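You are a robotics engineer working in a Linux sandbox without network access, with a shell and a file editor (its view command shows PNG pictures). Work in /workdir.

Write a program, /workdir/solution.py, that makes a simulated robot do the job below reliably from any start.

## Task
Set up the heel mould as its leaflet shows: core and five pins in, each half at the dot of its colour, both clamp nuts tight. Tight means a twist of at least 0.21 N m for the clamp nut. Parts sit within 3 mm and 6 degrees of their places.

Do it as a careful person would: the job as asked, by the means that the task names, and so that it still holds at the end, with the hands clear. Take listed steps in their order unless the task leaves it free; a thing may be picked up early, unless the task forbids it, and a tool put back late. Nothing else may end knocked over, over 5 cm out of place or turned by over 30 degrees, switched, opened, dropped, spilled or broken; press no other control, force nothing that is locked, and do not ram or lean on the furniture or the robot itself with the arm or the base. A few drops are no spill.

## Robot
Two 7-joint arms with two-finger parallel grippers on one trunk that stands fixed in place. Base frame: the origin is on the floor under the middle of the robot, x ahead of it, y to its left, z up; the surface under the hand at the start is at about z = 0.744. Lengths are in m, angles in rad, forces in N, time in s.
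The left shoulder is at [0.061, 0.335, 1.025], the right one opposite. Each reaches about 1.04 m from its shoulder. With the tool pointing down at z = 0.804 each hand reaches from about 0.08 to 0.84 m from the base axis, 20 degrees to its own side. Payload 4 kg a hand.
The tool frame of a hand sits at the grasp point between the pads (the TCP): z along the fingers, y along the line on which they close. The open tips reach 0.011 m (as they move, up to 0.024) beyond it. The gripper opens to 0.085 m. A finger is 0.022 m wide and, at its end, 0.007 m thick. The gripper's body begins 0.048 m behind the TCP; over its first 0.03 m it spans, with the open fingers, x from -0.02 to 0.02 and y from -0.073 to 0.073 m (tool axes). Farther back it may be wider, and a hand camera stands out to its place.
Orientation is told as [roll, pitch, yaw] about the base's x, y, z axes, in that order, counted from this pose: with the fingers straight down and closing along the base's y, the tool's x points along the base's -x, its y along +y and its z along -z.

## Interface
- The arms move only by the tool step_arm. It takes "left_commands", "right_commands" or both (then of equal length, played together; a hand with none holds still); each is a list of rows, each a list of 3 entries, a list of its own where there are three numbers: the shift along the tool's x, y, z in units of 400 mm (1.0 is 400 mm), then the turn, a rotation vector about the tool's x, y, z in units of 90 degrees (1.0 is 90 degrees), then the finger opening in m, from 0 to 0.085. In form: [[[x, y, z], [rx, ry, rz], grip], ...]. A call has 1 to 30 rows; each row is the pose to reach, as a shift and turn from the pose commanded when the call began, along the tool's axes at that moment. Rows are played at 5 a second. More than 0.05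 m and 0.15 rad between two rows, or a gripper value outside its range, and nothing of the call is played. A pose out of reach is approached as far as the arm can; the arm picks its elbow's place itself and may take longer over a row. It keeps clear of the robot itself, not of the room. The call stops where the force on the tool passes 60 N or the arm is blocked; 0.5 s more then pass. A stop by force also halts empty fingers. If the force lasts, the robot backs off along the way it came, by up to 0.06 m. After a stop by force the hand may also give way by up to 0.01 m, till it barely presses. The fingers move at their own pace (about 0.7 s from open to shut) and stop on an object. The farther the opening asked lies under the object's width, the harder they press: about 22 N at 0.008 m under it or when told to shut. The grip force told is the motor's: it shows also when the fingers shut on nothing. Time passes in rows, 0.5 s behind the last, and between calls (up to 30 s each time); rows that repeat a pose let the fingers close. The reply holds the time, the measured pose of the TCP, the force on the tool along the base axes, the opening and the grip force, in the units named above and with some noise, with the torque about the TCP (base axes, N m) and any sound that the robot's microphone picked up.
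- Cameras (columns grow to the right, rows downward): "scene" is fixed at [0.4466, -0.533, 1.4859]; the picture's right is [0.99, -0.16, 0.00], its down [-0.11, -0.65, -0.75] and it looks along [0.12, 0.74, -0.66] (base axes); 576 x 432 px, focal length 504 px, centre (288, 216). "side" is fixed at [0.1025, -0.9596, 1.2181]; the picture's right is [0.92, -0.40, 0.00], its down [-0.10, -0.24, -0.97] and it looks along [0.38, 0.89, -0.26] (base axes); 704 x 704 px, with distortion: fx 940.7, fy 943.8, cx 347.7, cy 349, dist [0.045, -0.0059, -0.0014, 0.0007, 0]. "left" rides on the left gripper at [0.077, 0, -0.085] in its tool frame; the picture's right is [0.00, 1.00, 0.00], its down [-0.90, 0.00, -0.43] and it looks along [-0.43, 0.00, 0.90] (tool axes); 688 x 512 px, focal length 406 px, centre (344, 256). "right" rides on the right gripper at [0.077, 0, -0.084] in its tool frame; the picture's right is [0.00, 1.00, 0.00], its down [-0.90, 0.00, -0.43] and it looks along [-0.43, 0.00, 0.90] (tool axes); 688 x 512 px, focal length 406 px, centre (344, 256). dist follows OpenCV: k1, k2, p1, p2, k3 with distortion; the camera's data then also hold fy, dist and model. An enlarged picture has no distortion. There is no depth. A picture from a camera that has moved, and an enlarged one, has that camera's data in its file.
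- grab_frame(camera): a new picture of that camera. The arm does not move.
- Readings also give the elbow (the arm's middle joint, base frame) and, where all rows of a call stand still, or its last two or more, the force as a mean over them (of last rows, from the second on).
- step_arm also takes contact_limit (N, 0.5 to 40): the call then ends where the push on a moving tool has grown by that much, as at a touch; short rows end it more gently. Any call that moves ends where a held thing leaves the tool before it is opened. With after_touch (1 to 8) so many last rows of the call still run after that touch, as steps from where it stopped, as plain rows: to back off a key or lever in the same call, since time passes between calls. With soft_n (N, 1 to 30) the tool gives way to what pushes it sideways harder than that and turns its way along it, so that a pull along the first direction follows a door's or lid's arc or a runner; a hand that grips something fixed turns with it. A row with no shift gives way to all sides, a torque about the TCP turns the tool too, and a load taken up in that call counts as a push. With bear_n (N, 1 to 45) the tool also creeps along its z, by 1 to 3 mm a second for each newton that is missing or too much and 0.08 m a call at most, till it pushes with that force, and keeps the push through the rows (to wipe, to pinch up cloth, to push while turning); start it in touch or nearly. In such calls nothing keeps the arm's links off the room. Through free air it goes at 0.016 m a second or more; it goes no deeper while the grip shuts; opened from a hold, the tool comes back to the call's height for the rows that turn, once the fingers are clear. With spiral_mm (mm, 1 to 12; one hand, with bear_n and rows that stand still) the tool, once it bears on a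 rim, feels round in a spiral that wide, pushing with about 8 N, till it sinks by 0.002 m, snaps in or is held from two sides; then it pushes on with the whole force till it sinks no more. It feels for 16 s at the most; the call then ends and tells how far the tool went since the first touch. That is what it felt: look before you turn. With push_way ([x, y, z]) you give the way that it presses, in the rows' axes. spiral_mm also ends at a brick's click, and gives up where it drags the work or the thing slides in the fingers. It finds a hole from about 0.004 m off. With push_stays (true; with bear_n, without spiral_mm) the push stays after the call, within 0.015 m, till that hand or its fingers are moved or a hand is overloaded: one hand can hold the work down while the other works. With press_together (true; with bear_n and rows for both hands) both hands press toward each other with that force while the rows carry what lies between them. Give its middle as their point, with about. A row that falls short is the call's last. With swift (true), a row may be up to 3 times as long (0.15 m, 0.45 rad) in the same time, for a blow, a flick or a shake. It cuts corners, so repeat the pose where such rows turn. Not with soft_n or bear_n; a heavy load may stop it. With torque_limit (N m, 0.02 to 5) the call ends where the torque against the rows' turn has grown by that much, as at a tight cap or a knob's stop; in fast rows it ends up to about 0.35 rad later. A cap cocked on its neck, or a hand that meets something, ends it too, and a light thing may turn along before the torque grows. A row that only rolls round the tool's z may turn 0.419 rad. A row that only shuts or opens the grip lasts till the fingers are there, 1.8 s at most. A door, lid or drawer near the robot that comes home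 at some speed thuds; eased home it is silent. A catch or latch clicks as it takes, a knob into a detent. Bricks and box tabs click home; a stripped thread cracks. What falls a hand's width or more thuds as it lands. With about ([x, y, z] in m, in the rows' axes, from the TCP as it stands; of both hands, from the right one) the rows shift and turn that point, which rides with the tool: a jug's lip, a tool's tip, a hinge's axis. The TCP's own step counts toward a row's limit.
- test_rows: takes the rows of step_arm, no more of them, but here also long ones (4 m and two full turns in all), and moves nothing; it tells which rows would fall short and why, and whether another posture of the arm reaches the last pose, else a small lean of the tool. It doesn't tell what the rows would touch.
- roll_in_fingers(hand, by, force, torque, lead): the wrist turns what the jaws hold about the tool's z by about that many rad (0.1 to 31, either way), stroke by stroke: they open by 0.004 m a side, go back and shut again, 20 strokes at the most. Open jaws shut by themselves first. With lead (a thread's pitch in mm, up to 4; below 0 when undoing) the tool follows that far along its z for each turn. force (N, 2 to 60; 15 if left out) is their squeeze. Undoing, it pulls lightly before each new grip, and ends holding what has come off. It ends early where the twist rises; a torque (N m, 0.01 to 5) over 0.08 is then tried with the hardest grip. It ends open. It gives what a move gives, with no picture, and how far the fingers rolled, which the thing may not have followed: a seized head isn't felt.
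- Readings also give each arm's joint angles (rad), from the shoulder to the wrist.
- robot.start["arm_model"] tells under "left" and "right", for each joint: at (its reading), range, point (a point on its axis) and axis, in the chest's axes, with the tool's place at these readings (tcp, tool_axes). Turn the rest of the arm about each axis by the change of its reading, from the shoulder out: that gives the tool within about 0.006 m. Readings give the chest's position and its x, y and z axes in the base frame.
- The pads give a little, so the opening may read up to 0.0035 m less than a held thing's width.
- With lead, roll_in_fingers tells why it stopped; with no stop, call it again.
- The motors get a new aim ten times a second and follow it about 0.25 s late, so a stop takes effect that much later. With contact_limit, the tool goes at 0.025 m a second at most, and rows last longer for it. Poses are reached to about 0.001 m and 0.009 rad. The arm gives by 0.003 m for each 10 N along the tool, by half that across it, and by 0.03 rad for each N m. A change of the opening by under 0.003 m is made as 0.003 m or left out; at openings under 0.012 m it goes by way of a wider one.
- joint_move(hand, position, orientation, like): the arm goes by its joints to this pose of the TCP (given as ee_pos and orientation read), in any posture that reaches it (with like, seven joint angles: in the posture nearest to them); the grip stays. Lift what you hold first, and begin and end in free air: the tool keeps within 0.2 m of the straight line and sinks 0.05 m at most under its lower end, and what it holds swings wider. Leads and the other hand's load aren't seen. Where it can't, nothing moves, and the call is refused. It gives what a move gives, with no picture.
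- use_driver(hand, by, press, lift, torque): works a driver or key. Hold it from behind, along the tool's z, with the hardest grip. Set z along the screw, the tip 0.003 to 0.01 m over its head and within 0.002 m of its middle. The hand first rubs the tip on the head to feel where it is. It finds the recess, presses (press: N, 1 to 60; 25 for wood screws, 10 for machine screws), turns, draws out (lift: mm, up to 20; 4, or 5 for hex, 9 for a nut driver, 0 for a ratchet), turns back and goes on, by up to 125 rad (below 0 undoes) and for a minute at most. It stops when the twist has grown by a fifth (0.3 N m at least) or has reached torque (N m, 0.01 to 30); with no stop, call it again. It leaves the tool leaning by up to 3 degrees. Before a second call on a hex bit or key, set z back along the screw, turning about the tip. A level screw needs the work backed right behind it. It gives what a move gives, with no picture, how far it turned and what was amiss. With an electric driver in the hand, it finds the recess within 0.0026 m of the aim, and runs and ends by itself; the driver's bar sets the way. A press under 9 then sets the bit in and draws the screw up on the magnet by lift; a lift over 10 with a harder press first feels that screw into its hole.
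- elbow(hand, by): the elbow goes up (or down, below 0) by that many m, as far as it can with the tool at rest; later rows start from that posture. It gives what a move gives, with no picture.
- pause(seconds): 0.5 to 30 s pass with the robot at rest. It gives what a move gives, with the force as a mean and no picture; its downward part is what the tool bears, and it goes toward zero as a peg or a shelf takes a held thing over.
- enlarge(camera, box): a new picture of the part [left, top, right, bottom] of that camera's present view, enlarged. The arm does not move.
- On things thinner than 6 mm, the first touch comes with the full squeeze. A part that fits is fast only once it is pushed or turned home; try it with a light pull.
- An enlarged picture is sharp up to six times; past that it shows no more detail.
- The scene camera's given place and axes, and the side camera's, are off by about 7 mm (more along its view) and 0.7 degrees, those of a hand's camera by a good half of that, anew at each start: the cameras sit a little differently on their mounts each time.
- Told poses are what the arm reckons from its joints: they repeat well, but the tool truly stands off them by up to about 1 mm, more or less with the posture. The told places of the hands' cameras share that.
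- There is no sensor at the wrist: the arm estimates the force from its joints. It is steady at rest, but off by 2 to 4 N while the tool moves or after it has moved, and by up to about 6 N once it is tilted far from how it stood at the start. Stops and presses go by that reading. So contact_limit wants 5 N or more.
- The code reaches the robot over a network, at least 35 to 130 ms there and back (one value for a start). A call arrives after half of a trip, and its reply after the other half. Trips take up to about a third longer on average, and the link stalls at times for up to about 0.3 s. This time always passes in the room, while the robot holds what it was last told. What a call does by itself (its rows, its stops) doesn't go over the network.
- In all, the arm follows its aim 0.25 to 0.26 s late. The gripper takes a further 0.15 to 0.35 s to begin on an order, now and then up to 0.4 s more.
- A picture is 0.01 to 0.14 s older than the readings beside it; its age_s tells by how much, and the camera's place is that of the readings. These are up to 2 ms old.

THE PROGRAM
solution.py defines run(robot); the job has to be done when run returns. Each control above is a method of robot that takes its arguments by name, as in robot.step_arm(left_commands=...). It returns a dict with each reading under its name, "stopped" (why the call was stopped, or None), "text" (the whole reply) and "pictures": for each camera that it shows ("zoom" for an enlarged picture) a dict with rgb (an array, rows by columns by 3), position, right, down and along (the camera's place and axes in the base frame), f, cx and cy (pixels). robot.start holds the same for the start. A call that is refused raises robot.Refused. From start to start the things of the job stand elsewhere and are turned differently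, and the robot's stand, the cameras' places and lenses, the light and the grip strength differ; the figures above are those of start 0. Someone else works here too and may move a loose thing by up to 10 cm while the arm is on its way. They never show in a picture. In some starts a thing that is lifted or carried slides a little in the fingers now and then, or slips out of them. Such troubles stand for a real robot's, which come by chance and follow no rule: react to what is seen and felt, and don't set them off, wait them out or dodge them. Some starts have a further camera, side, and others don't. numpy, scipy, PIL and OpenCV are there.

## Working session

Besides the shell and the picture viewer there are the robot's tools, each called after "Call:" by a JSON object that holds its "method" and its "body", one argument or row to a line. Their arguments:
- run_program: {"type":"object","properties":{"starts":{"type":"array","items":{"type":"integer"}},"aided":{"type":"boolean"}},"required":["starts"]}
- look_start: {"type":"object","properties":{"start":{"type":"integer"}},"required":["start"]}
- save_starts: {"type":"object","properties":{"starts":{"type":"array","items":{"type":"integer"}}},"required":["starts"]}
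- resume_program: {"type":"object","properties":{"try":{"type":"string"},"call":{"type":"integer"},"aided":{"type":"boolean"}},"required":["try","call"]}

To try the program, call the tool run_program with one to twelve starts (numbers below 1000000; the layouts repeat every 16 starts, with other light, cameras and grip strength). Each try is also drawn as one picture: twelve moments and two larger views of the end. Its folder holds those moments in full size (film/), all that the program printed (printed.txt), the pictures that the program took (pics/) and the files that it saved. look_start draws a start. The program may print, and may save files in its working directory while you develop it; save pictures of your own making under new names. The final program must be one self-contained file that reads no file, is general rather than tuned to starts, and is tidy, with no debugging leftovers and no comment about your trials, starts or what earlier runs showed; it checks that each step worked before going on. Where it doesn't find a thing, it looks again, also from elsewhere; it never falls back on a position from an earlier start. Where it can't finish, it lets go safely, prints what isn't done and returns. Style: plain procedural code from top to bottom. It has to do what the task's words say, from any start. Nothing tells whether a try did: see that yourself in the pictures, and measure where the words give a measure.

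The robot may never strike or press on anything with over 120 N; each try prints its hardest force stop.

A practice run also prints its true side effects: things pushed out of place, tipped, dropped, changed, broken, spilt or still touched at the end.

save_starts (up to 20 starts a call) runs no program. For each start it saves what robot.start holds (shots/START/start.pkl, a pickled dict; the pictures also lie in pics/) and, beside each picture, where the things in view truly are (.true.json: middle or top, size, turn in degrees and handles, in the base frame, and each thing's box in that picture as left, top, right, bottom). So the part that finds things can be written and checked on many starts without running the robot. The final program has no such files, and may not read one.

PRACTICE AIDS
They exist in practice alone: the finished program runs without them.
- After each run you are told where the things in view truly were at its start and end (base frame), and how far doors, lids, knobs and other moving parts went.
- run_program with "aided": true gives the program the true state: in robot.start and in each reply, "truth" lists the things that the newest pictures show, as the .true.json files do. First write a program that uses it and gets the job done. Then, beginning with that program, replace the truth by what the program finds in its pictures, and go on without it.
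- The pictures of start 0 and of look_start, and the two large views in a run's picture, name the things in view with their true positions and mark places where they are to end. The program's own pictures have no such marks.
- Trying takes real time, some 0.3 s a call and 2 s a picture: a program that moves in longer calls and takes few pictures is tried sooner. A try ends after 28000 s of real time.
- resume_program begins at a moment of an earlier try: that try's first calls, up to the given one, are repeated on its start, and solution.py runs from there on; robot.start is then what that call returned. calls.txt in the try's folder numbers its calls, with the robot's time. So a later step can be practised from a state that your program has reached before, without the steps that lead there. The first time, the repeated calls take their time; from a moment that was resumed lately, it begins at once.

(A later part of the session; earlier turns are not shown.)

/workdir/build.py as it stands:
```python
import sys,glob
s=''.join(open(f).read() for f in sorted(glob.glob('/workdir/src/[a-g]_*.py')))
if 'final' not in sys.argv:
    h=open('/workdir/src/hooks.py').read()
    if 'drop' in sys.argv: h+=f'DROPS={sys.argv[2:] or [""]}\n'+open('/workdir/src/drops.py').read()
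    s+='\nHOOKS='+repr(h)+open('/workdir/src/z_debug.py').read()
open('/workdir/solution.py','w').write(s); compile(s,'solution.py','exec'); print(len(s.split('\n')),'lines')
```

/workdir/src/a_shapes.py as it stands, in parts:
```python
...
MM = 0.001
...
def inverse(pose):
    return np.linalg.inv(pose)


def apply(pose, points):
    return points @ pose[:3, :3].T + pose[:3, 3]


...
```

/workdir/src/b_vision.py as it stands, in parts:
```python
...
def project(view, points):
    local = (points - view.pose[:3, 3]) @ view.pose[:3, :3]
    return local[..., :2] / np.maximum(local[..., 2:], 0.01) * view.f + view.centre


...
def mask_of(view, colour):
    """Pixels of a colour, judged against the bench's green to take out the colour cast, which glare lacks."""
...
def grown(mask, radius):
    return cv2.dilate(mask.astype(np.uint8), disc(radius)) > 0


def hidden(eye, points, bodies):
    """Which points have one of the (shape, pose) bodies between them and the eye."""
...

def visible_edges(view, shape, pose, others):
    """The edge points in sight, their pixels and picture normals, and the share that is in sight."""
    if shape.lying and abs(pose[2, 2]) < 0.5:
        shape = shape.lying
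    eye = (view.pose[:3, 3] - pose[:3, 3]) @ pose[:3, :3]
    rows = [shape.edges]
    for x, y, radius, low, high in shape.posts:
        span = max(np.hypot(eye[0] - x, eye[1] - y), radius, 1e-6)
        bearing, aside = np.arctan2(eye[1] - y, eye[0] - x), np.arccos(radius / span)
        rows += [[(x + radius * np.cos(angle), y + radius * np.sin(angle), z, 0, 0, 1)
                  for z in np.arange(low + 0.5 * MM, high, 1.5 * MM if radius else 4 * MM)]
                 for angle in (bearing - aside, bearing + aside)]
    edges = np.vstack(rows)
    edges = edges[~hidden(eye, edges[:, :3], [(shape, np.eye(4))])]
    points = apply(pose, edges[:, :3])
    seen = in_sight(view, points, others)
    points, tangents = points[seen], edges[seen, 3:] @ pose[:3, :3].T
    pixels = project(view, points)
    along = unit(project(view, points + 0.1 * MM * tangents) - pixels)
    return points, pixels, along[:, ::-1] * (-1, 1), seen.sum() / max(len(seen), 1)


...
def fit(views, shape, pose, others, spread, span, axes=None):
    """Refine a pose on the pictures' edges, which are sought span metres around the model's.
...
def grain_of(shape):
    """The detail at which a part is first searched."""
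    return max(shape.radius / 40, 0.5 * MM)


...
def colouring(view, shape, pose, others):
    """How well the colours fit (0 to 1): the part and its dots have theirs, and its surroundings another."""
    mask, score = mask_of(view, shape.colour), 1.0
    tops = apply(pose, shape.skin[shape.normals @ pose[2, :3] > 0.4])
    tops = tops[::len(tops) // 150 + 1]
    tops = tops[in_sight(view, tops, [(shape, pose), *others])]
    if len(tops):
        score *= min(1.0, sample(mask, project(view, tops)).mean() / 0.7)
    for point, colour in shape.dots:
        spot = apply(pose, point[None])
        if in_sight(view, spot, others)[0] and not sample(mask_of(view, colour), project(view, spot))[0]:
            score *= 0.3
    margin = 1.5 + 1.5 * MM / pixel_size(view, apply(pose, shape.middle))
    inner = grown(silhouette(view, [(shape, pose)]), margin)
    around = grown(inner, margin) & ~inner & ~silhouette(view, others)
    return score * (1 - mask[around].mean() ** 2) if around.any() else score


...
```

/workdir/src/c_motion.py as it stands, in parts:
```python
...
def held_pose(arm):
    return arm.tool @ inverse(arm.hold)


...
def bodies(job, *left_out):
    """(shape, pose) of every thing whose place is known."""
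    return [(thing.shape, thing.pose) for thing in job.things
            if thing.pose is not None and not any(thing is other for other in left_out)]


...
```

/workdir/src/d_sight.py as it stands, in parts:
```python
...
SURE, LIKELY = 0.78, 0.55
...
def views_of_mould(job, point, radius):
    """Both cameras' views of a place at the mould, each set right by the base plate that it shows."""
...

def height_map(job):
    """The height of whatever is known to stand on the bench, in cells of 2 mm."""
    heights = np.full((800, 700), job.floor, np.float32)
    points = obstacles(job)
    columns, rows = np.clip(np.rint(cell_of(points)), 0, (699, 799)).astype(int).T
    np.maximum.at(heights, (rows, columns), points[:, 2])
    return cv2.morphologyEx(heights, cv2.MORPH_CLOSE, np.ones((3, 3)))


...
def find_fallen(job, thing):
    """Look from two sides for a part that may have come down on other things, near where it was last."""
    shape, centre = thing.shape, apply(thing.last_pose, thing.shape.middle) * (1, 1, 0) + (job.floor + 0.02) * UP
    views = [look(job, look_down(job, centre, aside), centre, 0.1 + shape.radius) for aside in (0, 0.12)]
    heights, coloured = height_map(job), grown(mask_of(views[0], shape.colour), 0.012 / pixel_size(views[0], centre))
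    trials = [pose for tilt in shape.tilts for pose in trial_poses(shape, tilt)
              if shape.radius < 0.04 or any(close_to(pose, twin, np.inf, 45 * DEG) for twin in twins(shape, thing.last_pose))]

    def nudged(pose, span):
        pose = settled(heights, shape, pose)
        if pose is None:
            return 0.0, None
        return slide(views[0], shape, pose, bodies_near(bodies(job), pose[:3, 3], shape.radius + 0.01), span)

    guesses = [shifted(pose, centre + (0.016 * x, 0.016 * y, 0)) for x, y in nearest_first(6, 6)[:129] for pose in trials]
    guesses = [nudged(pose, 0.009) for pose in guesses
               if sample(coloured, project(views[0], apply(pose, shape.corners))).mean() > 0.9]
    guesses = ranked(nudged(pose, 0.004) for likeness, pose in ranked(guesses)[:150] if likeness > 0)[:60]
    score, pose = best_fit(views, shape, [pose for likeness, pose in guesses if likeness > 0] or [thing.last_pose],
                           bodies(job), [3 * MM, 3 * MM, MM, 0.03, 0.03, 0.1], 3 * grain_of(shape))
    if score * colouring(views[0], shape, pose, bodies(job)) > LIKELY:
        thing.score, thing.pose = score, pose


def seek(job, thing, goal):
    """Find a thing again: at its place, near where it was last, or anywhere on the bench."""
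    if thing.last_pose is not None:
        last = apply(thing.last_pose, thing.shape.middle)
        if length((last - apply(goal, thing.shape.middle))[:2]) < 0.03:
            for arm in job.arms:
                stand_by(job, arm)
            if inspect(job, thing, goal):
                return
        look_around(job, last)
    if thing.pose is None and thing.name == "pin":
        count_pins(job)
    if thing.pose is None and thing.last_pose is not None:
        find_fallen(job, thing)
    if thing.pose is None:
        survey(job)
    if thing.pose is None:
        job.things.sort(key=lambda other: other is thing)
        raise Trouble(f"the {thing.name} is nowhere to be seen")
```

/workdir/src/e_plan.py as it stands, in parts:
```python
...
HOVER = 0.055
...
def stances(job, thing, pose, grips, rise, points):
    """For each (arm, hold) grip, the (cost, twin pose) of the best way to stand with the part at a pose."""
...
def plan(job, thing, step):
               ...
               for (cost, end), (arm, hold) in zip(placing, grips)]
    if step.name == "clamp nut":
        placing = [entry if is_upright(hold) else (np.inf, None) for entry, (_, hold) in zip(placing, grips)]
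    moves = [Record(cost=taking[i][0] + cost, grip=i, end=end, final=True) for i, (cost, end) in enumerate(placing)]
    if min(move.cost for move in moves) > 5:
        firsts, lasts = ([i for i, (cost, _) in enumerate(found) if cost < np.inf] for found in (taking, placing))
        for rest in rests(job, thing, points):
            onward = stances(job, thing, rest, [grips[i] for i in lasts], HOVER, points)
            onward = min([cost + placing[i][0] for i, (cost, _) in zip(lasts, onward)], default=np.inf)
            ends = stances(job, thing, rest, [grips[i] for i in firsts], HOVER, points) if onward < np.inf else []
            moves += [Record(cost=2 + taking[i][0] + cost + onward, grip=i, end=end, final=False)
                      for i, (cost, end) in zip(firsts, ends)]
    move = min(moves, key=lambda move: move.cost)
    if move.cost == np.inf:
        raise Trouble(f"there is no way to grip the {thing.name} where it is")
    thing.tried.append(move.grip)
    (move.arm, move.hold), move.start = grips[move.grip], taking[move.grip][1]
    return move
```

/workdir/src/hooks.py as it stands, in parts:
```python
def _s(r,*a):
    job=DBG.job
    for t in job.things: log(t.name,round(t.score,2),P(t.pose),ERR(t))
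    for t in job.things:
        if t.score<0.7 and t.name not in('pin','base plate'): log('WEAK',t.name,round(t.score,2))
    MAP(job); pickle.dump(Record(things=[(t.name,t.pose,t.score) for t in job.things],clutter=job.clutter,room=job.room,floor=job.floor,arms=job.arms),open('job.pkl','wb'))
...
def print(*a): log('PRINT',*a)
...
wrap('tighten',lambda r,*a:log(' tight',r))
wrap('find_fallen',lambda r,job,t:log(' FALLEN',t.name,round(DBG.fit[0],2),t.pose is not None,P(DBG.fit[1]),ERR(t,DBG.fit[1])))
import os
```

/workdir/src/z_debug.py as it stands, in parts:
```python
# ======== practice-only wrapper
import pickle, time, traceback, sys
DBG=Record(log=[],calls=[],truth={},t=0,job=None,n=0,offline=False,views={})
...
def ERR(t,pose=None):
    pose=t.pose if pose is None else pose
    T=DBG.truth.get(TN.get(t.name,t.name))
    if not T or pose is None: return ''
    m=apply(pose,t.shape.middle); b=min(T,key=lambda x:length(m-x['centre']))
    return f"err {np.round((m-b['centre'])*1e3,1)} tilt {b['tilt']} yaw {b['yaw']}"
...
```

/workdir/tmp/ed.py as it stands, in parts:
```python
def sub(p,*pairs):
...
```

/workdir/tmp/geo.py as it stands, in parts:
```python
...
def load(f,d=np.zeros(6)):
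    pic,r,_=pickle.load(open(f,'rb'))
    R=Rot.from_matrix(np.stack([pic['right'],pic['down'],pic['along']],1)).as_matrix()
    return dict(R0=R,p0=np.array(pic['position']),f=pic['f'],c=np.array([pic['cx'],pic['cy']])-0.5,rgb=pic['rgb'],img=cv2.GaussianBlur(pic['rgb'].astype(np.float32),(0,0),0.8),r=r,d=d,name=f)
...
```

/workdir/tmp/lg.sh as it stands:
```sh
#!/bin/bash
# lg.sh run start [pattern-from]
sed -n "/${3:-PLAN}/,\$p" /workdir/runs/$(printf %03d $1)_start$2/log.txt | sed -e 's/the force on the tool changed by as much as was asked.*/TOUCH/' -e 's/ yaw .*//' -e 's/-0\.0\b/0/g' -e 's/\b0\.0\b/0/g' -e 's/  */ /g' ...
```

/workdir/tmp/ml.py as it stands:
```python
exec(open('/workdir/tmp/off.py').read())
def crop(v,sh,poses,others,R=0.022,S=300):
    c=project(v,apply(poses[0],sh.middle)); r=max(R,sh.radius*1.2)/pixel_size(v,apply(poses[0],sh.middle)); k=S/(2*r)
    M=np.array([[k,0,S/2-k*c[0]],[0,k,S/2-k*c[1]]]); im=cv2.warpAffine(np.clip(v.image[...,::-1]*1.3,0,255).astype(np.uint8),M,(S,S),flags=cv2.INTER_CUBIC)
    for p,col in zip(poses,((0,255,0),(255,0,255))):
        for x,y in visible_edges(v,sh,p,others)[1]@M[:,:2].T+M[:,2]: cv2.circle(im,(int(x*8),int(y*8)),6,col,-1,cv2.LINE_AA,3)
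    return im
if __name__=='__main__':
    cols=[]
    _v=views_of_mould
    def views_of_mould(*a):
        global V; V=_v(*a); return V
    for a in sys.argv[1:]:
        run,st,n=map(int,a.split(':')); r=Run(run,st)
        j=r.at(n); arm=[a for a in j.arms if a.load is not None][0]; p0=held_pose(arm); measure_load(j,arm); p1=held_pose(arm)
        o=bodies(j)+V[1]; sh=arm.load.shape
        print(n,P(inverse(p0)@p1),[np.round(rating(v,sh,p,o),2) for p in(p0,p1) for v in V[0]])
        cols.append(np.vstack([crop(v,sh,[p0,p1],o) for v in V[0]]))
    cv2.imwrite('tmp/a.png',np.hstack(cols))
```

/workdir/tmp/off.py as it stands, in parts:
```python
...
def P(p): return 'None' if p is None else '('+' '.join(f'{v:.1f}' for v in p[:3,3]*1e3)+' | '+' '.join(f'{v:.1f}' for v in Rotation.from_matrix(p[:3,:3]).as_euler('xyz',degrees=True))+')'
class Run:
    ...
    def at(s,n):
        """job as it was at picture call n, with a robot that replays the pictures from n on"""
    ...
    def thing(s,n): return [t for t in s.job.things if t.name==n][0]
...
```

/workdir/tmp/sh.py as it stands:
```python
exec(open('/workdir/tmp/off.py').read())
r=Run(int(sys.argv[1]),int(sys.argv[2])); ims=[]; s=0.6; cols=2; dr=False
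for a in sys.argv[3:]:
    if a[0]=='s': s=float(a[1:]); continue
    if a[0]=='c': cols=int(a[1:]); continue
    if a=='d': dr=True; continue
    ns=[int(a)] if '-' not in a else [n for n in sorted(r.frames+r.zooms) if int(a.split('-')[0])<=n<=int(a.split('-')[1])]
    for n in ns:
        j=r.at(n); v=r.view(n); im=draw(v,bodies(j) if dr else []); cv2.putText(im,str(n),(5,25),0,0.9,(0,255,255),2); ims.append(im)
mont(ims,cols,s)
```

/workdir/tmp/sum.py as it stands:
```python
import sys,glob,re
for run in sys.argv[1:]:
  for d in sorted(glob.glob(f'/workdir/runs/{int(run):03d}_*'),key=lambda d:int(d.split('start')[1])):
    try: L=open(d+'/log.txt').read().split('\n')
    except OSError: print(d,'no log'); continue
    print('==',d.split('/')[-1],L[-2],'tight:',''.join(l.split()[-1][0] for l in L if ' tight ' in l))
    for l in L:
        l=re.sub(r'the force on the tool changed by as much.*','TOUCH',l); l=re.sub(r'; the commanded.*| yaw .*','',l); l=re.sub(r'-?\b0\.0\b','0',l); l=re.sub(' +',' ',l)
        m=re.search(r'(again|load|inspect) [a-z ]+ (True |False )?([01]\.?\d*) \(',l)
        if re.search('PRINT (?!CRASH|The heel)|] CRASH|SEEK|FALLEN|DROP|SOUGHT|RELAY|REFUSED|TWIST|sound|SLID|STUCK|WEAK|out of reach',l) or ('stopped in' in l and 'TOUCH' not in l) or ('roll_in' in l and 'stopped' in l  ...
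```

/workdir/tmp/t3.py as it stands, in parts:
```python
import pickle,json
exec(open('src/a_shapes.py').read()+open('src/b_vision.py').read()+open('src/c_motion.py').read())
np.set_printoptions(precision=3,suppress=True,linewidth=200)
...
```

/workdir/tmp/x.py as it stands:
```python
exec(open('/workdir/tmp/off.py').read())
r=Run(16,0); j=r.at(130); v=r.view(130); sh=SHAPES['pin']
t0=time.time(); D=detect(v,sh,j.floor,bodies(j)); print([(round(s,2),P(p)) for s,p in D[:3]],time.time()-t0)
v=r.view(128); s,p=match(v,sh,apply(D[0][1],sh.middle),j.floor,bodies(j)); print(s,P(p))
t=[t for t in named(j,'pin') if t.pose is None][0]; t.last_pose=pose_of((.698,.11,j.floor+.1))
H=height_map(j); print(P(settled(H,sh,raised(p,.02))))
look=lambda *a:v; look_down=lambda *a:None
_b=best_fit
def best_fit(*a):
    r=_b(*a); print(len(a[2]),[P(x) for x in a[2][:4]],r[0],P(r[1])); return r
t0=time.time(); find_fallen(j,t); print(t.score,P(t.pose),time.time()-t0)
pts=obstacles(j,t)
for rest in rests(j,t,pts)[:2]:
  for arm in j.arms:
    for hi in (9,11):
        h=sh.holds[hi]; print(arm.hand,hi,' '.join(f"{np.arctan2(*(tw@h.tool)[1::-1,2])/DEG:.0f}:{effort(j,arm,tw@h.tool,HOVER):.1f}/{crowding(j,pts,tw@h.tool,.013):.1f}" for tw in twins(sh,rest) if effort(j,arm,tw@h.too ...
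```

```bash
cd /workdir && export OMP_NUM_THREADS=1 OPENBLAS_NUM_THREADS=1 && cat > tmp/e.py <<'E'
exec(open('/workdir/tmp/ed.py').read())
sub('b_vision.py',('''    if shape.lying and abs(pose[2, 2]) < 0.5:
        shape = shape.lying
    eye = (view''','''    shape, eye = as_seen(shape, pose), (view'''),
('def visible_edges','''def as_seen(shape, pose):
    return shape.lying if shape.lying and abs(pose[2, 2]) < 0.5 else shape


def visible_edges'''),
('    mask, score = mask_of(view, shape.colour), 1.0','    shape, mask, score = as_seen(shape, pose), mask_of(view, shape.colour), 1.0'))
sub('d_sight.py',('def height_map(job):','def height_map(job, brink):'),('in cells of 2 mm."""','in cells of 2 mm, less so many cells of its brink."""'),
('cv2.morphologyEx(heights, cv2.MORPH_CLOSE, np.ones((3, 3)))','cv2.erode(cv2.dilate(heights, None), None, iterations=1 + brink)'),
('''    heights, coloured = height_map(job), grown(''','''    heights = height_map(job, 2 if shape.radius < 0.03 else 0)
    coloured = grown('''),
(('    score, pose = best_fit(views, shape, [pose for likeness','def seek'),'''    for pose in [pose for likeness, pose in guesses if likeness > 0]:
        score, pose = best_fit(views, shape, [pose], bodies(job), [3 * MM, 3 * MM, MM, 0.03, 0.03, 0.1], 3 * grain_of(shape))
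        score *= colouring(views[0], shape, pose, bodies(job))
        if score > max(thing.score, LIKELY):
            thing.score, thing.pose = score, pose


'''))
sub('e_plan.py',('''            onward = min([cost + placing[i][0] for i, (cost, _) in zip(lasts, onward)], default=np.inf)
            ends = stances(job, thing, rest, [grips[i] for i in firsts], HOVER, points) if onward < np.inf else []
''','''            onward = min([40] + [cost + placing[i][0] for i, (cost, _) in zip(lasts, onward)])
            ends = stances(job, thing, rest, [grips[i] for i in firsts], HOVER, points)
'''))
sub('hooks.py',('round(DBG.fit[0],2),t.pose is not None,P(DBG.fit[1]),ERR(t,DBG.fit[1])','round(t.score,2)'))
E
python3 tmp/e.py; sed -i '/^_b=best_fit/,/^    r=_b/d; /^pts=/,$d' tmp/x.py; python3 tmp/x.py; python3 build.py drop
```

```text
[(np.float64(0.8), '(741.8 113.2 746.5 | 165.3 90.0 0.0)'), (np.float64(0.33), '(820.0 259.5 746.4 | 85.3 90.0 0.0)'), (np.float64(0.32), '(814.2 333.4 746.4 | -93.4 90.0 0.0)')] 0.5954351425170898
0.71049565076828 (721.7 107.4 746.4 | -15.2 90.0 0.0)
1680 linesTraceback (most recent call last):
  File "/workdir/tmp/x.py", line 6, in <module>
    H=height_map(j); print(P(settled(H,sh,raised(p,.02))))
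TypeError: height_map() missing 1 required positional argument: 'brink'
```

Call:
{"method": "run_program", "body": {
  "starts": [16,19],
  "aided": true
}}

```text
start 16: the program ran to its end; ended at 1534 s after 790 calls; force stops 0; side effects: none; picture: runs/018_start16/film.png
truly, at the start (base frame, m): pocket core middle [0.493, 0.177, 0.761], turned 151.0 degrees; core pin middle [0.775, 0.202, 0.768], turned -87.0 degrees; core pin middle [0.776, 0.171, 0.768], turned -87.0 degrees; core pin middle [0.778, 0.139, 0.768], turned -87.0 degrees; core pin middle [0.78, 0.107, 0.768], turned -87.0 degrees; core pin middle [0.781, 0.075, 0.768], turned -87.0 degrees; chase frame middle [0.683, -0.115, 0.754], turned -4.0 degrees; red dot mould half middle [0.517, 0.416, 0.761], turned -39.0 degrees; blue dot mould half middle [0.615, 0.282, 0.761], turned -158.0 degrees; top plate middle [0.744, 0.474, 0.755], turned 57.0 degrees; sprue bush middle [0.725, 0.198, 0.758], turned 99.0 degrees; clamp nut middle [0.462, 0.098, 0.757], turned 144.0 degrees; clamp nut middle [0.474, 0.019, 0.757], turned 29.0 degrees
truly, at the end (base frame, m): pocket core middle [0.532, 0.187, 0.76], turned 3.0 degrees; core pin middle [0.622, 0.149, 0.772], turned 6.0 degrees; core pin middle [0.639, 0.078, 0.773], turned -69.0 degrees; core pin middle [0.768, 0.134, 0.779], turned -83.0 degrees; core pin middle [0.754, 0.107, 0.758], turned -104.0 degrees; core pin middle [0.64, 0.119, 0.767], turned 35.0 degrees; chase frame middle [0.306, -0.015, 0.754], turned 150.0 degrees; red dot mould half middle [0.517, 0.416, 0.761], turned -39.0 degrees; blue dot mould half middle [0.615, 0.282, 0.761], turned -158.0 degrees; top plate middle [0.744, 0.474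, 0.755], turned 57.0 degrees; sprue bush middle [0.725, 0.198, 0.758], turned 99.0 degrees; clamp nut middle [0.462, 0.098, 0.757], turned 144.0 degrees; clamp nut middle [0.474, 0.019, 0.757], turned 29.0 degrees; red block heel middle [0.612, -0.324, 0.77], turned -73.0 degrees; red block heel middle [0.697, -0.316, 0.77], turned -105.0 degrees; gold trim plate middle [0.756, -0.241, 0.752], turned -70.0 degrees

start 19: the program ran to its end; ended at 614 s after 394 calls; force stops 0; side effects: none; picture: runs/018_start19/film.png
truly, at the start (base frame, m): pocket core middle [0.557, 0.257, 0.745], turned -103.0 degrees; core pin middle [0.758, 0.262, 0.751], turned -83.0 degrees; core pin middle [0.762, 0.23, 0.751], turned -83.0 degrees; core pin middle [0.77, 0.166, 0.751], turned -83.0 degrees; core pin middle [0.774, 0.135, 0.751], turned -83.0 degrees; chase frame middle [0.767, -0.188, 0.738], turned 2.0 degrees; red dot mould half middle [0.661, 0.237, 0.744], turned -113.0 degrees; blue dot mould half middle [0.759, 0.385, 0.744], turned 179.0 degrees; top plate middle [0.574, 0.47, 0.738], turned -51.0 degrees; sprue bush middle [0.54, 0.022, 0.744], turned -138.0 degrees; clamp nut middle [0.461, -0.055, 0.74], turned -54.0 degrees; clamp nut middle [0.45, -0.114, 0.74], turned -169.0 degrees; red block heel middle [0.613, -0.362, 0.754], turned -76.0 degrees; core pin rack middle [0.766, 0.198, 0.739], turned -83.0 degrees
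truly, at the end (base frame, m): pocket core middle [0.662, 0.063, 0.754], turned -87.0 degrees; core pin middle [0.679, 0.08, 0.756], turned -107.0 degrees; core pin middle [0.738, 0.173, 0.734], turned -112.0 degrees; core pin middle [0.676, 0.048, 0.756], turned -13.0 degrees; core pin middle [0.781, 0.164, 0.75], turned -24.0 degrees; core pin middle [0.697, 0.081, 0.769], turned -13.0 degrees; chase frame middle [0.662, 0.059, 0.76], turned -89.0 degrees; red dot mould half middle [0.633, 0.09, 0.787], turned -73.0 degrees; blue dot mould half middle [0.759, 0.385, 0.744], turned 179.0 degrees; top plate middle [0.574, 0.47, 0.738], turned -51.0 degrees; sprue bush middle [0.54, 0.022, 0.744], turned -138.0 degrees; clamp nut middle [0.461, -0.055, 0.74], turned -54.0 degrees; clamp nut middle [0.45, -0.114, 0.74], turned -169.0 degrees; red block heel middle [0.613, -0.362, 0.754], turned -76.0 degrees; red block heel middle [0.698, -0.36, 0.754], turned -108.0 degrees; gold trim plate middle [0.762, -0.288, 0.735], turned -73.0 degrees
solution.py:1664: UserWarning: Gimbal lock detected. Setting third angle to zero since it is not possible to uniquely determine all angles.
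  if after: after(r,*a,**k)
```

```bash
cd /workdir && sed -i 's/^import pickle, time, traceback, sys/import pickle, time, traceback, sys, warnings; warnings.filterwarnings("ignore","Gimbal")/' src/z_debug.py; python3 tmp/sum.py 18 | grep -v "SEEK\|inspect pin False 0.[0-3]\|sound" | cut -c1-135 | head -90
```

```text
== 018_start16 [790 1534s] cpu 94 tight: 
   [64 147s] DROP core 15 23 (-30.5 -48.2 75.5 | -4.7 5.1 -43.1)
   [69 156s] SOUGHT core 0.87 (535.0 199.7 759.5 | 90.0 0 3.2) err [ 0.2 -0.5 -0.5] tilt 90
   [69 156s] PRINT there is no way to grip the core where it is
   [69 156s] PRINT GAVE UP core [([-96.0, -98.0, -9.0], 90)]
   [77 177s] DROP pin 5 24 (28.1 117.6 73.7 | 1.3 -3.2 -84.6)
   [84 190s] SOUGHT pin 0.64 (745.8 110.3 749.0 | 179.9 90.0 47.9) err [-0.3 -0.8 -1. ] tilt 90
   [84 190s] PLAN pin left RELAY 10.6 (735.7 99.2 771.5 | 0 0 -132.0) (375.0 45.0 771.5 | 0 0 -180.0)
   [104 237s] SOUGHT pin 0.57 (360.5 43.7 749.0 | 179.9 90.0 179.8) err [-0.5 -1.4 -1. ] tilt 90
   [117 269s] load pin 0.86 (1.5 -0.3 -0.8 | -0.2 12.2 -0.4) SLID err [ 1.8 -0.1 3.5] tilt 3
   [119 274s] STUCK (-0.3 -0.6 6.7 | 0.1 0.2 0.2) [-0.1, -0.9, 3.4]
   [124 275s] load pin 0.84 (3.9 0.2 -4.1 | -0.1 0.8 -0.5) SLID err [4.4 1.2 8. ] tilt 15
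   [136 291s] PRINT the pin isn't at its place
   [174 324s] FALLEN pin 1.0
   [174 324s] SOUGHT pin 1.0 (706.5 193.1 748.9 | 179.5 90.0 94.4) err [-68.2 7.2 -19.2] tilt 0
   [174 324s] PRINT there is no way to grip the pin where it is
   [174 324s] PRINT GAVE UP pin [([-90.0, 146.0, -1.0], 0), ([-59.0, 144.0, -1.0], 0), ([-27.0, 143.0, -1.0], 0), ([5.0, 142.0, -1.0], 
   [182 353s] DROP pin 22 24 (-23.9 -10.5 73.2 | -0.1 -0.5 9.6)
   [218 384s] FALLEN pin 0.93
   [218 384s] SOUGHT pin 0.93 (710.1 173.9 748.9 | 179.1 90.0 94.0) err [-24.7 59. -1.2] tilt 90
   [218 384s] PRINT there is no way to grip the pin where it is
   [218 384s] PRINT GAVE UP pin [([-42.0, -11.0, 3.0], 90), ([-58.0, 145.0, -1.0], 0), ([-26.0, 143.0, -1.0], 0), ([5.0, 142.0, -1.0], 
   [226 409s] DROP pin 1 24 (-58.7 144.5 73.0 | 1.0 -0.1 -106.5)
   [251 424s] inspect pin True 0.65 (-0.5 0.1 -0.5 | 0.2 -1.6 0) err [-0.4 0.6 -1.6] tilt 6
   [251 424s] SOUGHT pin 0.65 (776.5 170.0 751.4 | 0.2 -1.6 92.8) err [-0.4 0.6 -1.6] tilt 6
   [283 475s] DROP pin 2 14 (-23.1 132.7 73.0 | 0 -1.5 -103.3)
   [315 501s] FALLEN pin 1.0
   [315 501s] SOUGHT pin 1.0 (795.7 107.5 748.9 | 179.1 90.0 92.3) err [ 16.6 -13.4 -19.2] tilt 0
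   [315 501s] PRINT there is no way to grip the pin where it is
   [315 501s] PRINT GAVE UP pin [([-42.0, -11.0, 3.0], 90), ([22.0, -1.0, 4.0], 1), ([-23.0, 133.0, 10.0], 1), ([6.0, 142.0, -1.0], 0),
   [323 524s] DROP pin 2 25 (5.5 134.3 73.2 | 0.3 -1.5 -101.6)
   [358 558s] FALLEN pin 0
   [391 602s] PRINT the pin is nowhere to be seen
   [391 602s] PRINT GAVE UP pin [([-42.0, -11.0, 3.0], 90), ([22.0, -1.0, 4.0], 1), ([-23.0, 133.0, 10.0], 0), ([3.0, 117.0, -11.0], 12
   [400 623s] DROP chase frame 2 18 (200.8 26.1 73.1 | -0.2 -0.1 -103.4)
   [407 631s] SOUGHT chase frame 0.96 (681.7 -98.1 746.4 | 0 0 174.5) err [-0.3 -1.1 -1.1] tilt 0
   [419 661s] STUCK (0.3 -0.9 3.9 | -0.3 -0.5 -0.1) [0.4, -3.6, 4.4]
   [426 676s] STUCK (0.1 -0.6 3.7 | -0.3 -0.4 0.1) [-2.6, -3.9, 1.3]
   [433 690s] STUCK (-0.4 -0.2 3.9 | -0.4 -0.1 -0.1) [-2.5, -5.7, 2.4]
   [439 703s] STUCK (0.7 -0.2 3.1 | -0.4 -0.6 -0.1) [-0.8, -0.9, 4.7]
   [440 707s] PRINT the chase frame won't go in
   [454 740s] SOUGHT chase frame 0.98 (312.3 179.5 746.9 | 0 0 0.1) err [ 0.3 0.5 -0.6] tilt 0
   [465 768s] load chase frame 0.93 (-0.2 0 2.9 | -3.2 -0.2 0.1) SLID err [-0.4 -0. -0.4] tilt 3
   [468 780s] STUCK (0.2 0 2.5 | 0 -0.2 -0.1) [-0.8, -2.9, 4.0]
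   [474 793s] STUCK (0.8 -0.5 3.0 | -0.5 -0.5 -0.1) [-1.3, -5.0, 3.1]
   [480 806s] STUCK (0.5 -0.3 3.1 | -0.1 -0.3 -0.2) [-0.8, -1.1, 1.3]
   [483 810s] load chase frame 0.3 (0 0 0 | 0 0 0) err [-0. -0.2 3.9] tilt 6
   [487 822s] STUCK (0.4 -0.4 3.0 | -0.5 -0.5 0) [-0.6, -4.4, 3.3]
   [488 826s] PRINT the chase frame won't go in
   [491 839s] STUCK (0.2 -0.2 2.1 | -0.2 0.6 0) [1.2, -2.4, 2.9]
   [497 848s] SOUGHT chase frame 0.88 (339.1 -90.8 746.8 | 0 0 0) err [-0.9 -1.8 -0.7] tilt 0
   [517 902s] STUCK (-0.2 0.2 2.9 | -0.4 0.2 -0.2) [-0.3, -1.4, 5.9]
   [526 918s] STUCK (0.4 -0.1 3.7 | -0.5 0.2 0.1) [1.4, -1.7, 4.5]
   [532 932s] STUCK (0.8 -0.3 3.6 | -0.5 0.1 -0.1) [1.4, -3.5, 5.5]
   [538 945s] STUCK (-0.4 0.1 2.5 | -0.4 0.4 -0.2) [0.3, 0.7, 3.8]
   [539 948s] PRINT the chase frame won't go in
   [543 962s] STUCK (0.5 -0.1 4.9 | -0.3 -0.2 0.2) [-0.3, -1.3, 2.2]
   [553 988s] SOUGHT chase frame 0.9 (340.0 -91.2 746.6 | 0 0 0.1) err [-1. -1.2 -0.9] tilt 0
   [568 1028s] STUCK (0.3 -0.1 3.8 | -0.5 -0.4 0.2) [-1.5, -1.1, 7.1]
   [574 1041s] STUCK (-0.4 -0.4 3.6 | -0.3 -0.3 0.1) [-2.3, -1.9, 4.9]
   [580 1054s] STUCK (-0.9 -0.3 4.3 | -0.4 -0.6 0) [-3.5, -5.1, 6.9]
   [588 1069s] STUCK (0.2 -0.2 2.5 | -0.6 -0.2 -0.2) [-2.0, -2.6, 5.8]
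   [589 1072s] PRINT the chase frame won't go in
   [593 1088s] STUCK (-0.7 0.1 5.5 | -0.2 -0.1 0.2) [-0.1, -3.6, 0.4]
   [603 1114s] SOUGHT chase frame 0.93 (305.1 -16.7 746.6 | 0 0 150.5) err [-0.9 -1.7 -0.9] tilt 0
   [614 1146s] load chase frame 0.4 (0 0 0 | 0 0 0) err [-1.3 -0.5 8.5] tilt 5
   [618 1159s] STUCK (-0.2 0.5 5.3 | -0.3 -0.3 -0.1) [-2.6, -0.5, 9.1]
   [621 1162s] load chase frame 0.98 (-0.8 -0.5 4.0 | -0.5 1.4 0) SLID err [ 0.3 -0.7 -0.3] tilt 2
   [626 1174s] STUCK (0.5 -0.3 2.3 | -0.4 0.4 0.1) [0.5, -3.9, 6.0]
   [634 1189s] STUCK (0.5 0.4 3.2 | -0.1 -0.1 -0.1) [-1.3, -4.3, 4.2]
   [637 1192s] load chase frame 0.93 (1.2 -0.3 0.3 | -4.2 0.6 -0.2) SLID err [ 0.1 -0.4 -0.2] tilt 4
   [644 1206s] inspect chase frame False 0.94 (0.1 -0.4 2.5 | 0.1 1.8 -0.2) err [ 0.3 -0.7 -0.8] tilt 2
   [650 1214s] inspect chase frame False 0.95 (0.1 -0.4 2.6 | 0.1 1.7 -0.2) err [ 0.3 -0.7 -0.7] tilt 2
   [662 1236s] STUCK (0.1 0 2.9 | -0.1 0.4 0) [0.6, -4.4, 4.9]
   [668 1250s] STUCK (-0.5 0.1 3.1 | -0.7 0.4 -0.1) [-0.9, -3.1, 5.8]
   [674 1263s] STUCK (0.5 0.1 3.6 | -0.1 0.1 0.2) [2.8, -5.0, 6.3]
   [687 1282s] inspect chase frame False 0.96 (0.1 -0.4 2.5 | 0.1 1.8 -0.2) err [ 0.3 -0.7 -0.8] tilt 2
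   [693 1290s] inspect chase frame False 0.95 (0.1 -0.3 2.5 | 0.1 1.8 -0.1) err [ 0.4 -0.7 -0.8] tilt 2
   [706 1316s] STUCK (0.2 -0.4 3.3 | -0.4 -0.3 -0.2) [-0.1, -2.0, 5.0]
   [713 1330s] STUCK (-0.5 -0.5 4.0 | -0.5 -0.2 -0.1) [-3.1, -0.1, 7.2]
   [719 1344s] STUCK (-0.8 -0.4 3.8 | -0.5 -0.4 -0.1) [-2.3, -6.3, 6.7]
   [725 1357s] STUCK (0.4 -0.2 2.9 | -0.5 -0.2 0) [-2.7, -1.0, 4.6]
   [726 1360s] PRINT the chase frame won't go in
   [731 1379s] STUCK (-0.4 0.4 4.5 | -0.3 0.3 -0.1) [-1.8, 0, 6.3]
   [742 1409s] SOUGHT chase frame 0.92 (305.0 -16.7 746.6 | 0 0 150.3) err [-1. -1.7 -0.9] tilt 0
   [756 1450s] STUCK (0.1 0.1 3.7 | -0.4 -0.3 -0.1) [-2.8, -0.4, 7.6]
   [765 1466s] STUCK (0 -0.4 2.9 | -0.3 -0.2 -0.1) [0, -2.0, 5.8]
   [772 1480s] STUCK (-0.8 -0.6 3.8 | -0.4 0 0) [-0.5, -4.1, 7.8]
   [775 1483s] load chase frame 0.97 (1.3 0.1 0.6 | 2.8 2.1 0.2) SLID err [ 0.4 -0.4 -0.5] tilt 4
   [778 1493s] STUCK (0.8 -0.1 2.0 | -0.2 -0.2 0.1) [-2.8, -1.8, 6.0]
```

```bash
cd /workdir && export OMP_NUM_THREADS=1 OPENBLAS_NUM_THREADS=1 && python3 tmp/sh.py 18 16 84 104 116 117 172 216 313 356 358 s0.62 c3; python3 tmp/sum.py 18 | sed -n '/start19/,$p' | grep -v "SEEK\|inspect pin False 0.[0-3]\|sound\|RELAY" | cut -c1-125 | head -40
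```

```text
== 018_start19 [394 614s] cpu 88 tight: 
   [83 148s] DROP core 5 10 (-99.2 -49.5 74.6 | -1.0 4.9 -11.0)
   [89 158s] SOUGHT core 0.76 (600.1 242.8 731.0 | 0 0 39.7) err [ 40.3 -16.5 -1. ] tilt 0
   [104 186s] STUCK (1.7 0 11.4 | 0 -0.4 -0.3) [-2.0, -0.8, 0.5]
   [127 216s] DROP pin 1 6 (-73.2 113.2 73.4 | -0.1 0.1 35.9)
   [156 234s] SOUGHT pin 0.81 (756.8 261.3 735.6 | 0.3 0.5 97.6) err [-1.2 -0.5 -0.4] tilt 0
   [187 279s] DROP pin 3 8 (-119.2 63.2 73.0 | -0.4 0.1 34.8)
   [195 289s] SOUGHT pin 0.75 (750.1 167.1 733.0 | -158.2 90.0 0) err [-33.9 6.7 -18. ] tilt 0
   [195 289s] PRINT there is no way to grip the pin where it is
   [195 289s] PRINT GAVE UP pin [([-168.0, 105.0, -2.0], 0), ([-104.0, 112.0, -2.0], 0), ([-73.0, 115.0, -2.0], 0), ([-200.0,
   [204 314s] DROP pin 6 8 (-4.4 18.0 73.1 | 0 -0.1 18.7)
   [240 344s] FALLEN pin 0.91
   [240 344s] SOUGHT pin 0.91 (678.6 62.0 754.5 | -4.1 89.9 -107.0) err [-98.8 -87.6 3.5] tilt 0
   [240 344s] PRINT there is no way to grip the pin where it is
   [240 344s] PRINT GAVE UP pin [([-168.0, 105.0, -2.0], 0), ([-104.0, 112.0, -2.0], 0), ([-73.0, 115.0, -2.0], 0), ([-200.0,
   [249 376s] DROP pin 2 11 (-92.4 100.7 73.3 | -1.0 -0.8 -108.3)
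   [281 400s] FALLEN pin 1.0
   [281 400s] SOUGHT pin 1.0 (725.9 166.0 732.5 | 89.8 60.0 -88.4) err [-59. -0.5 -18.5] tilt 0
   [281 400s] PRINT there is no way to grip the pin where it is
   [281 400s] PRINT GAVE UP pin [([-168.0, 105.0, -2.0], 0), ([-104.0, 112.0, -2.0], 0), ([-73.0, 115.0, -2.0], 0), ([-200.0,
   [290 426s] DROP pin 4 7 (-22.5 35.4 73.2 | 0.5 0.4 33.7)
   [322 455s] FALLEN pin 0.92
   [322 455s] SOUGHT pin 0.92 (677.6 63.7 758.9 | -92.1 1.7 167.6) err [-99.6 -85.9 7.3] tilt 0
   [322 455s] PRINT there is no way to grip the pin where it is
   [322 455s] PRINT GAVE UP pin [([-168.0, 105.0, -2.0], 0), ([-104.0, 112.0, -2.0], 0), ([-73.0, 115.0, -2.0], 0), ([-200.0,
   [332 489s] DROP chase frame 8 15 (125.3 55.3 89.7 | 0 2.0 138.1)
   [335 494s] again bush stand 0.63 (0.3 0.3 0 | 0 0 -0.1) err [-1.1 1.2 0.1] tilt 0
   [341 497s] FALLEN chase frame 0.95
   [341 497s] SOUGHT chase frame 0.95 (726.0 -75.9 746.5 | 9.4 -7.9 33.9) err [-41.1 110.7 14.9] tilt 0
   [344 503s] again chase frame 0.62 (-0.8 0.8 0.1 | 0 0 0.2) err [-40. 110.5 14.9] tilt 0
   [367 549s] DROP red half 7 9 (-25.1 4.5 71.4 | 0 0.3 -3.7)
   [371 553s] inspect red half False 0.16 (-0.7 0.3 0.2 | 1.0 0.6 1.8) err [ 8.6 -31.3 -21. ] tilt 91
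   [376 566s] FALLEN red half 0
   [393 611s] PRINT the red half is nowhere to be seen
   [393 611s] PRINT GAVE UP red half [([-32.0, -27.0, 34.0], 91)]
   [394 614s] PRINT Not done: red half, blue half, top plate, sprue bush, clamp nut, clamp nut, tightening the nuts.
```

View /workdir/tmp/a.png

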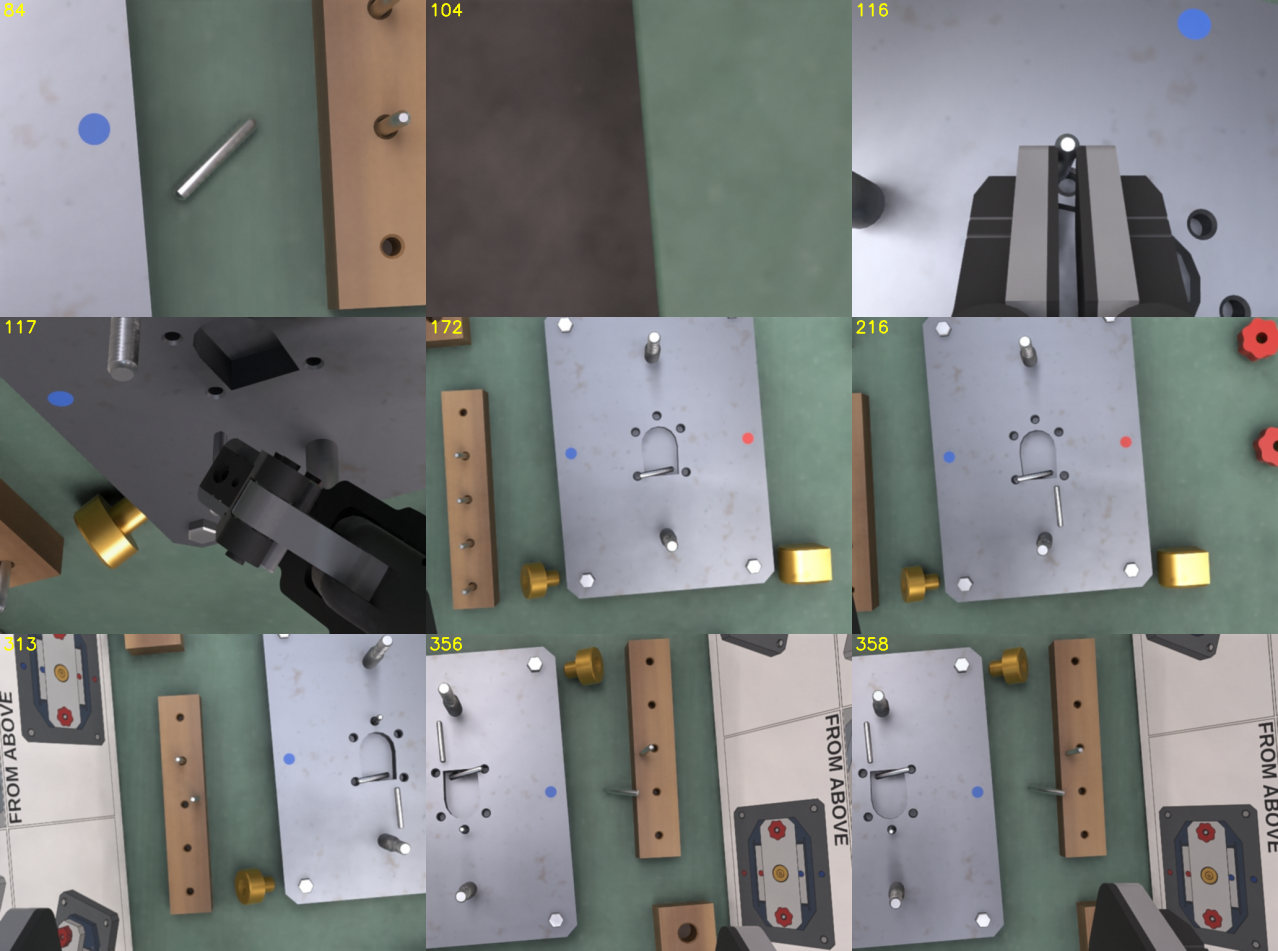

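```bash
cd /workdir && export OMP_NUM_THREADS=1 OPENBLAS_NUM_THREADS=1 && sed -i 's/S=300/S=360/' tmp/ml.py; python3 tmp/ml.py 18:16:114 18:16:121; tmp/lg.sh 18 16 "104 237s" 150 | head -14
```

```text
[104 237s] SOUGHT pin 0.57 (360.5 43.7 749.0 | 179.9 90.0 179.8) err [-0.5 -1.4 -1. ] tilt 90
[104 237s] PLAN pin left final 5.7 (395.6 43.6 772.2 | 0 -45.0 179.8) (631.6 113.4 799.8 | 0 45.0 -160.1)
[108 255s] again pin 0.74 (0 -0.8 0.4 | 2.8 0 0) err [-0.1 0.1 -1. ] tilt 90
[111 262s] picked 0.004 0.004 25.0
[117 269s] load pin 0.86 (1.5 -0.3 -0.8 | -0.2 12.2 -0.4) SLID err [ 1.8 -0.1 3.5] tilt 3
[118 272s] steered (-0.2 0.1 0.7 | -0.1 0.2 0.2)
[119 274s] < step_arm stopped in row 5 (left hand): TOUCH
[119 274s] STUCK (-0.3 -0.6 6.7 | 0.1 0.2 0.2) [-0.1, -0.9, 3.4]
[124 275s] load pin 0.84 (3.9 0.2 -4.1 | -0.1 0.8 -0.5) SLID err [4.4 1.2 8. ] tilt 15
[125 278s] steered (-0.2 0.3 0.3 | 0 0 -0.1)
[126 280s] lowered (1.3 -0.4 1.0 | 0 -0.1 -0.1) [-2.0, -0.3, 5.2]
[132 291s] pressed
[136 291s] inspect pin False 0.1 (0 -0.1 0 | 0.3 -0.2 0) err [13.3 2.4 5.2] tilt 59
[136 291s] PRINT the pin isn't at its placeTraceback (most recent call last):
  File "/workdir/tmp/ml.py", line 16, in <module>
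    o=bodies(j)+V[1]; sh=arm.load.shape
      ~~~~~~~~~^~~~~
TypeError: can only concatenate list (not "types.SimpleNamespace") to list
```

View /workdir/tmp/a.png

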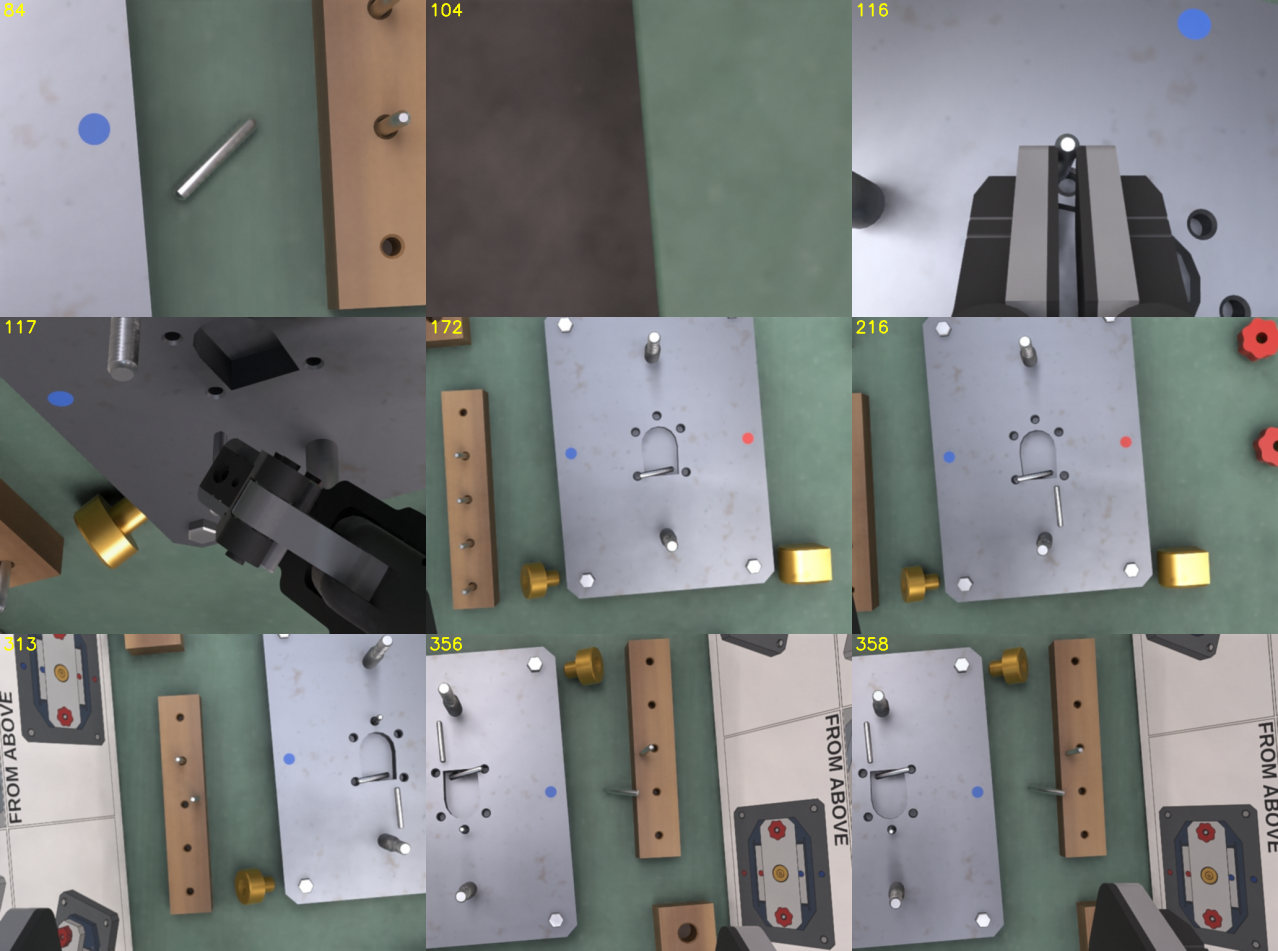

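```bash
cd /workdir && export OMP_NUM_THREADS=1 OPENBLAS_NUM_THREADS=1 && sed -i 's/V\[1\]/fingers_in(V)/; s/V\[0\]/V/g' tmp/ml.py; python3 tmp/ml.py 18:16:114 18:16:121 || rm tmp/a.png
```

```text
114 (-5.1 -0.2 4.2 | 0.4 12.2 0.2) [array([0.65, 0.7 ]), array([0., 0.]), array([0.86, 0.97]), array([0., 0.])]
121 (-1.4 0.3 5.7 | 0.3 0.8 0.3) [array([0.72, 0.96]), array([0., 0.]), array([0.84, 0.97]), array([0., 0.])]
```

View /workdir/tmp/a.png

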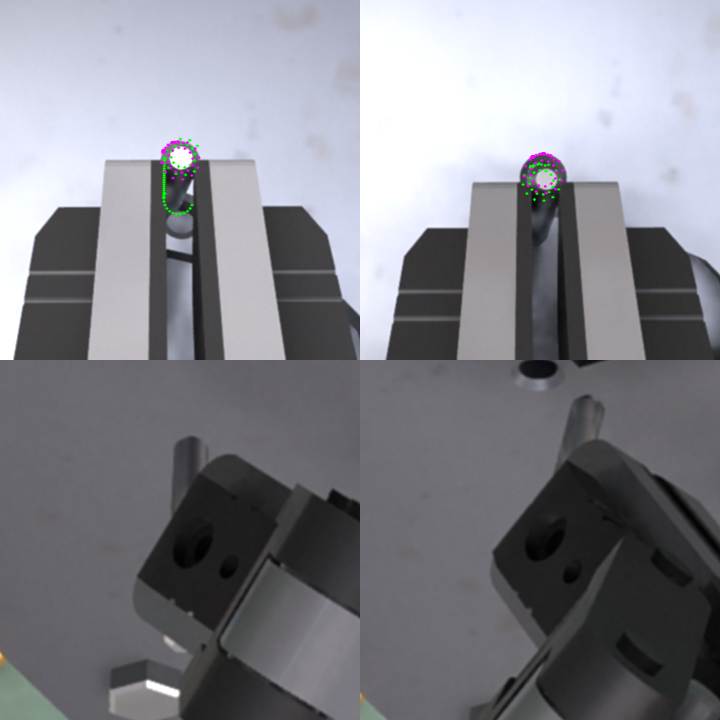

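```bash
cd /workdir && export OMP_NUM_THREADS=1 OPENBLAS_NUM_THREADS=1 && python3 - <<'E'
exec(open('/workdir/tmp/off.py').read())
r=Run(18,16); j=r.at(114); arm=j.arms[0]; p=held_pose(arm); sh=arm.load.shape
V=views_of_mould(j,apply(p,sh.middle),sh.radius); v=V[1]
pts=apply(p,np.array([[0,0,z*MM] for z in range(0,31,3)])); print(pts[:,2], project(v,pts)[[0,-1]], apply(inverse(V[0].tool),pts)[[0,-1]], apply(inverse(V[0].tool),v.pose[:3,3]))
for s in V[0].fingers.solids: print(hidden(v.pose[:3,3],pts,[(Record(solids=[s],middle=np.zeros(3),radius=.1),V[0].tool)])*1)
print(hidden(v.pose[:3,3],pts,bodies(j))*1)
E
```

```text
[0.784 0.787 0.79  0.793 0.796 0.799 0.802 0.805 0.808 0.811 0.814] [[349.817 184.636]
 [347.954 318.376]] [[-0.009  0.     0.042]
 [ 0.012  0.     0.02 ]] [-0.012  0.295 -0.349]
[0 0 0 1 1 1 1 1 1 1 1]
[0 1 1 1 1 1 1 1 1 1 0]
[1 1 1 1 1 1 1 1 1 1 1]
[0 0 0 0 0 0 0 0 0 0 0]
[0 0 0 0 0 0 0 0 0 0 0]
[0 0 0 0 0 0 0 0 0 0 0]
[0 0 0 0 0 0 0 0 0 0 0]
```

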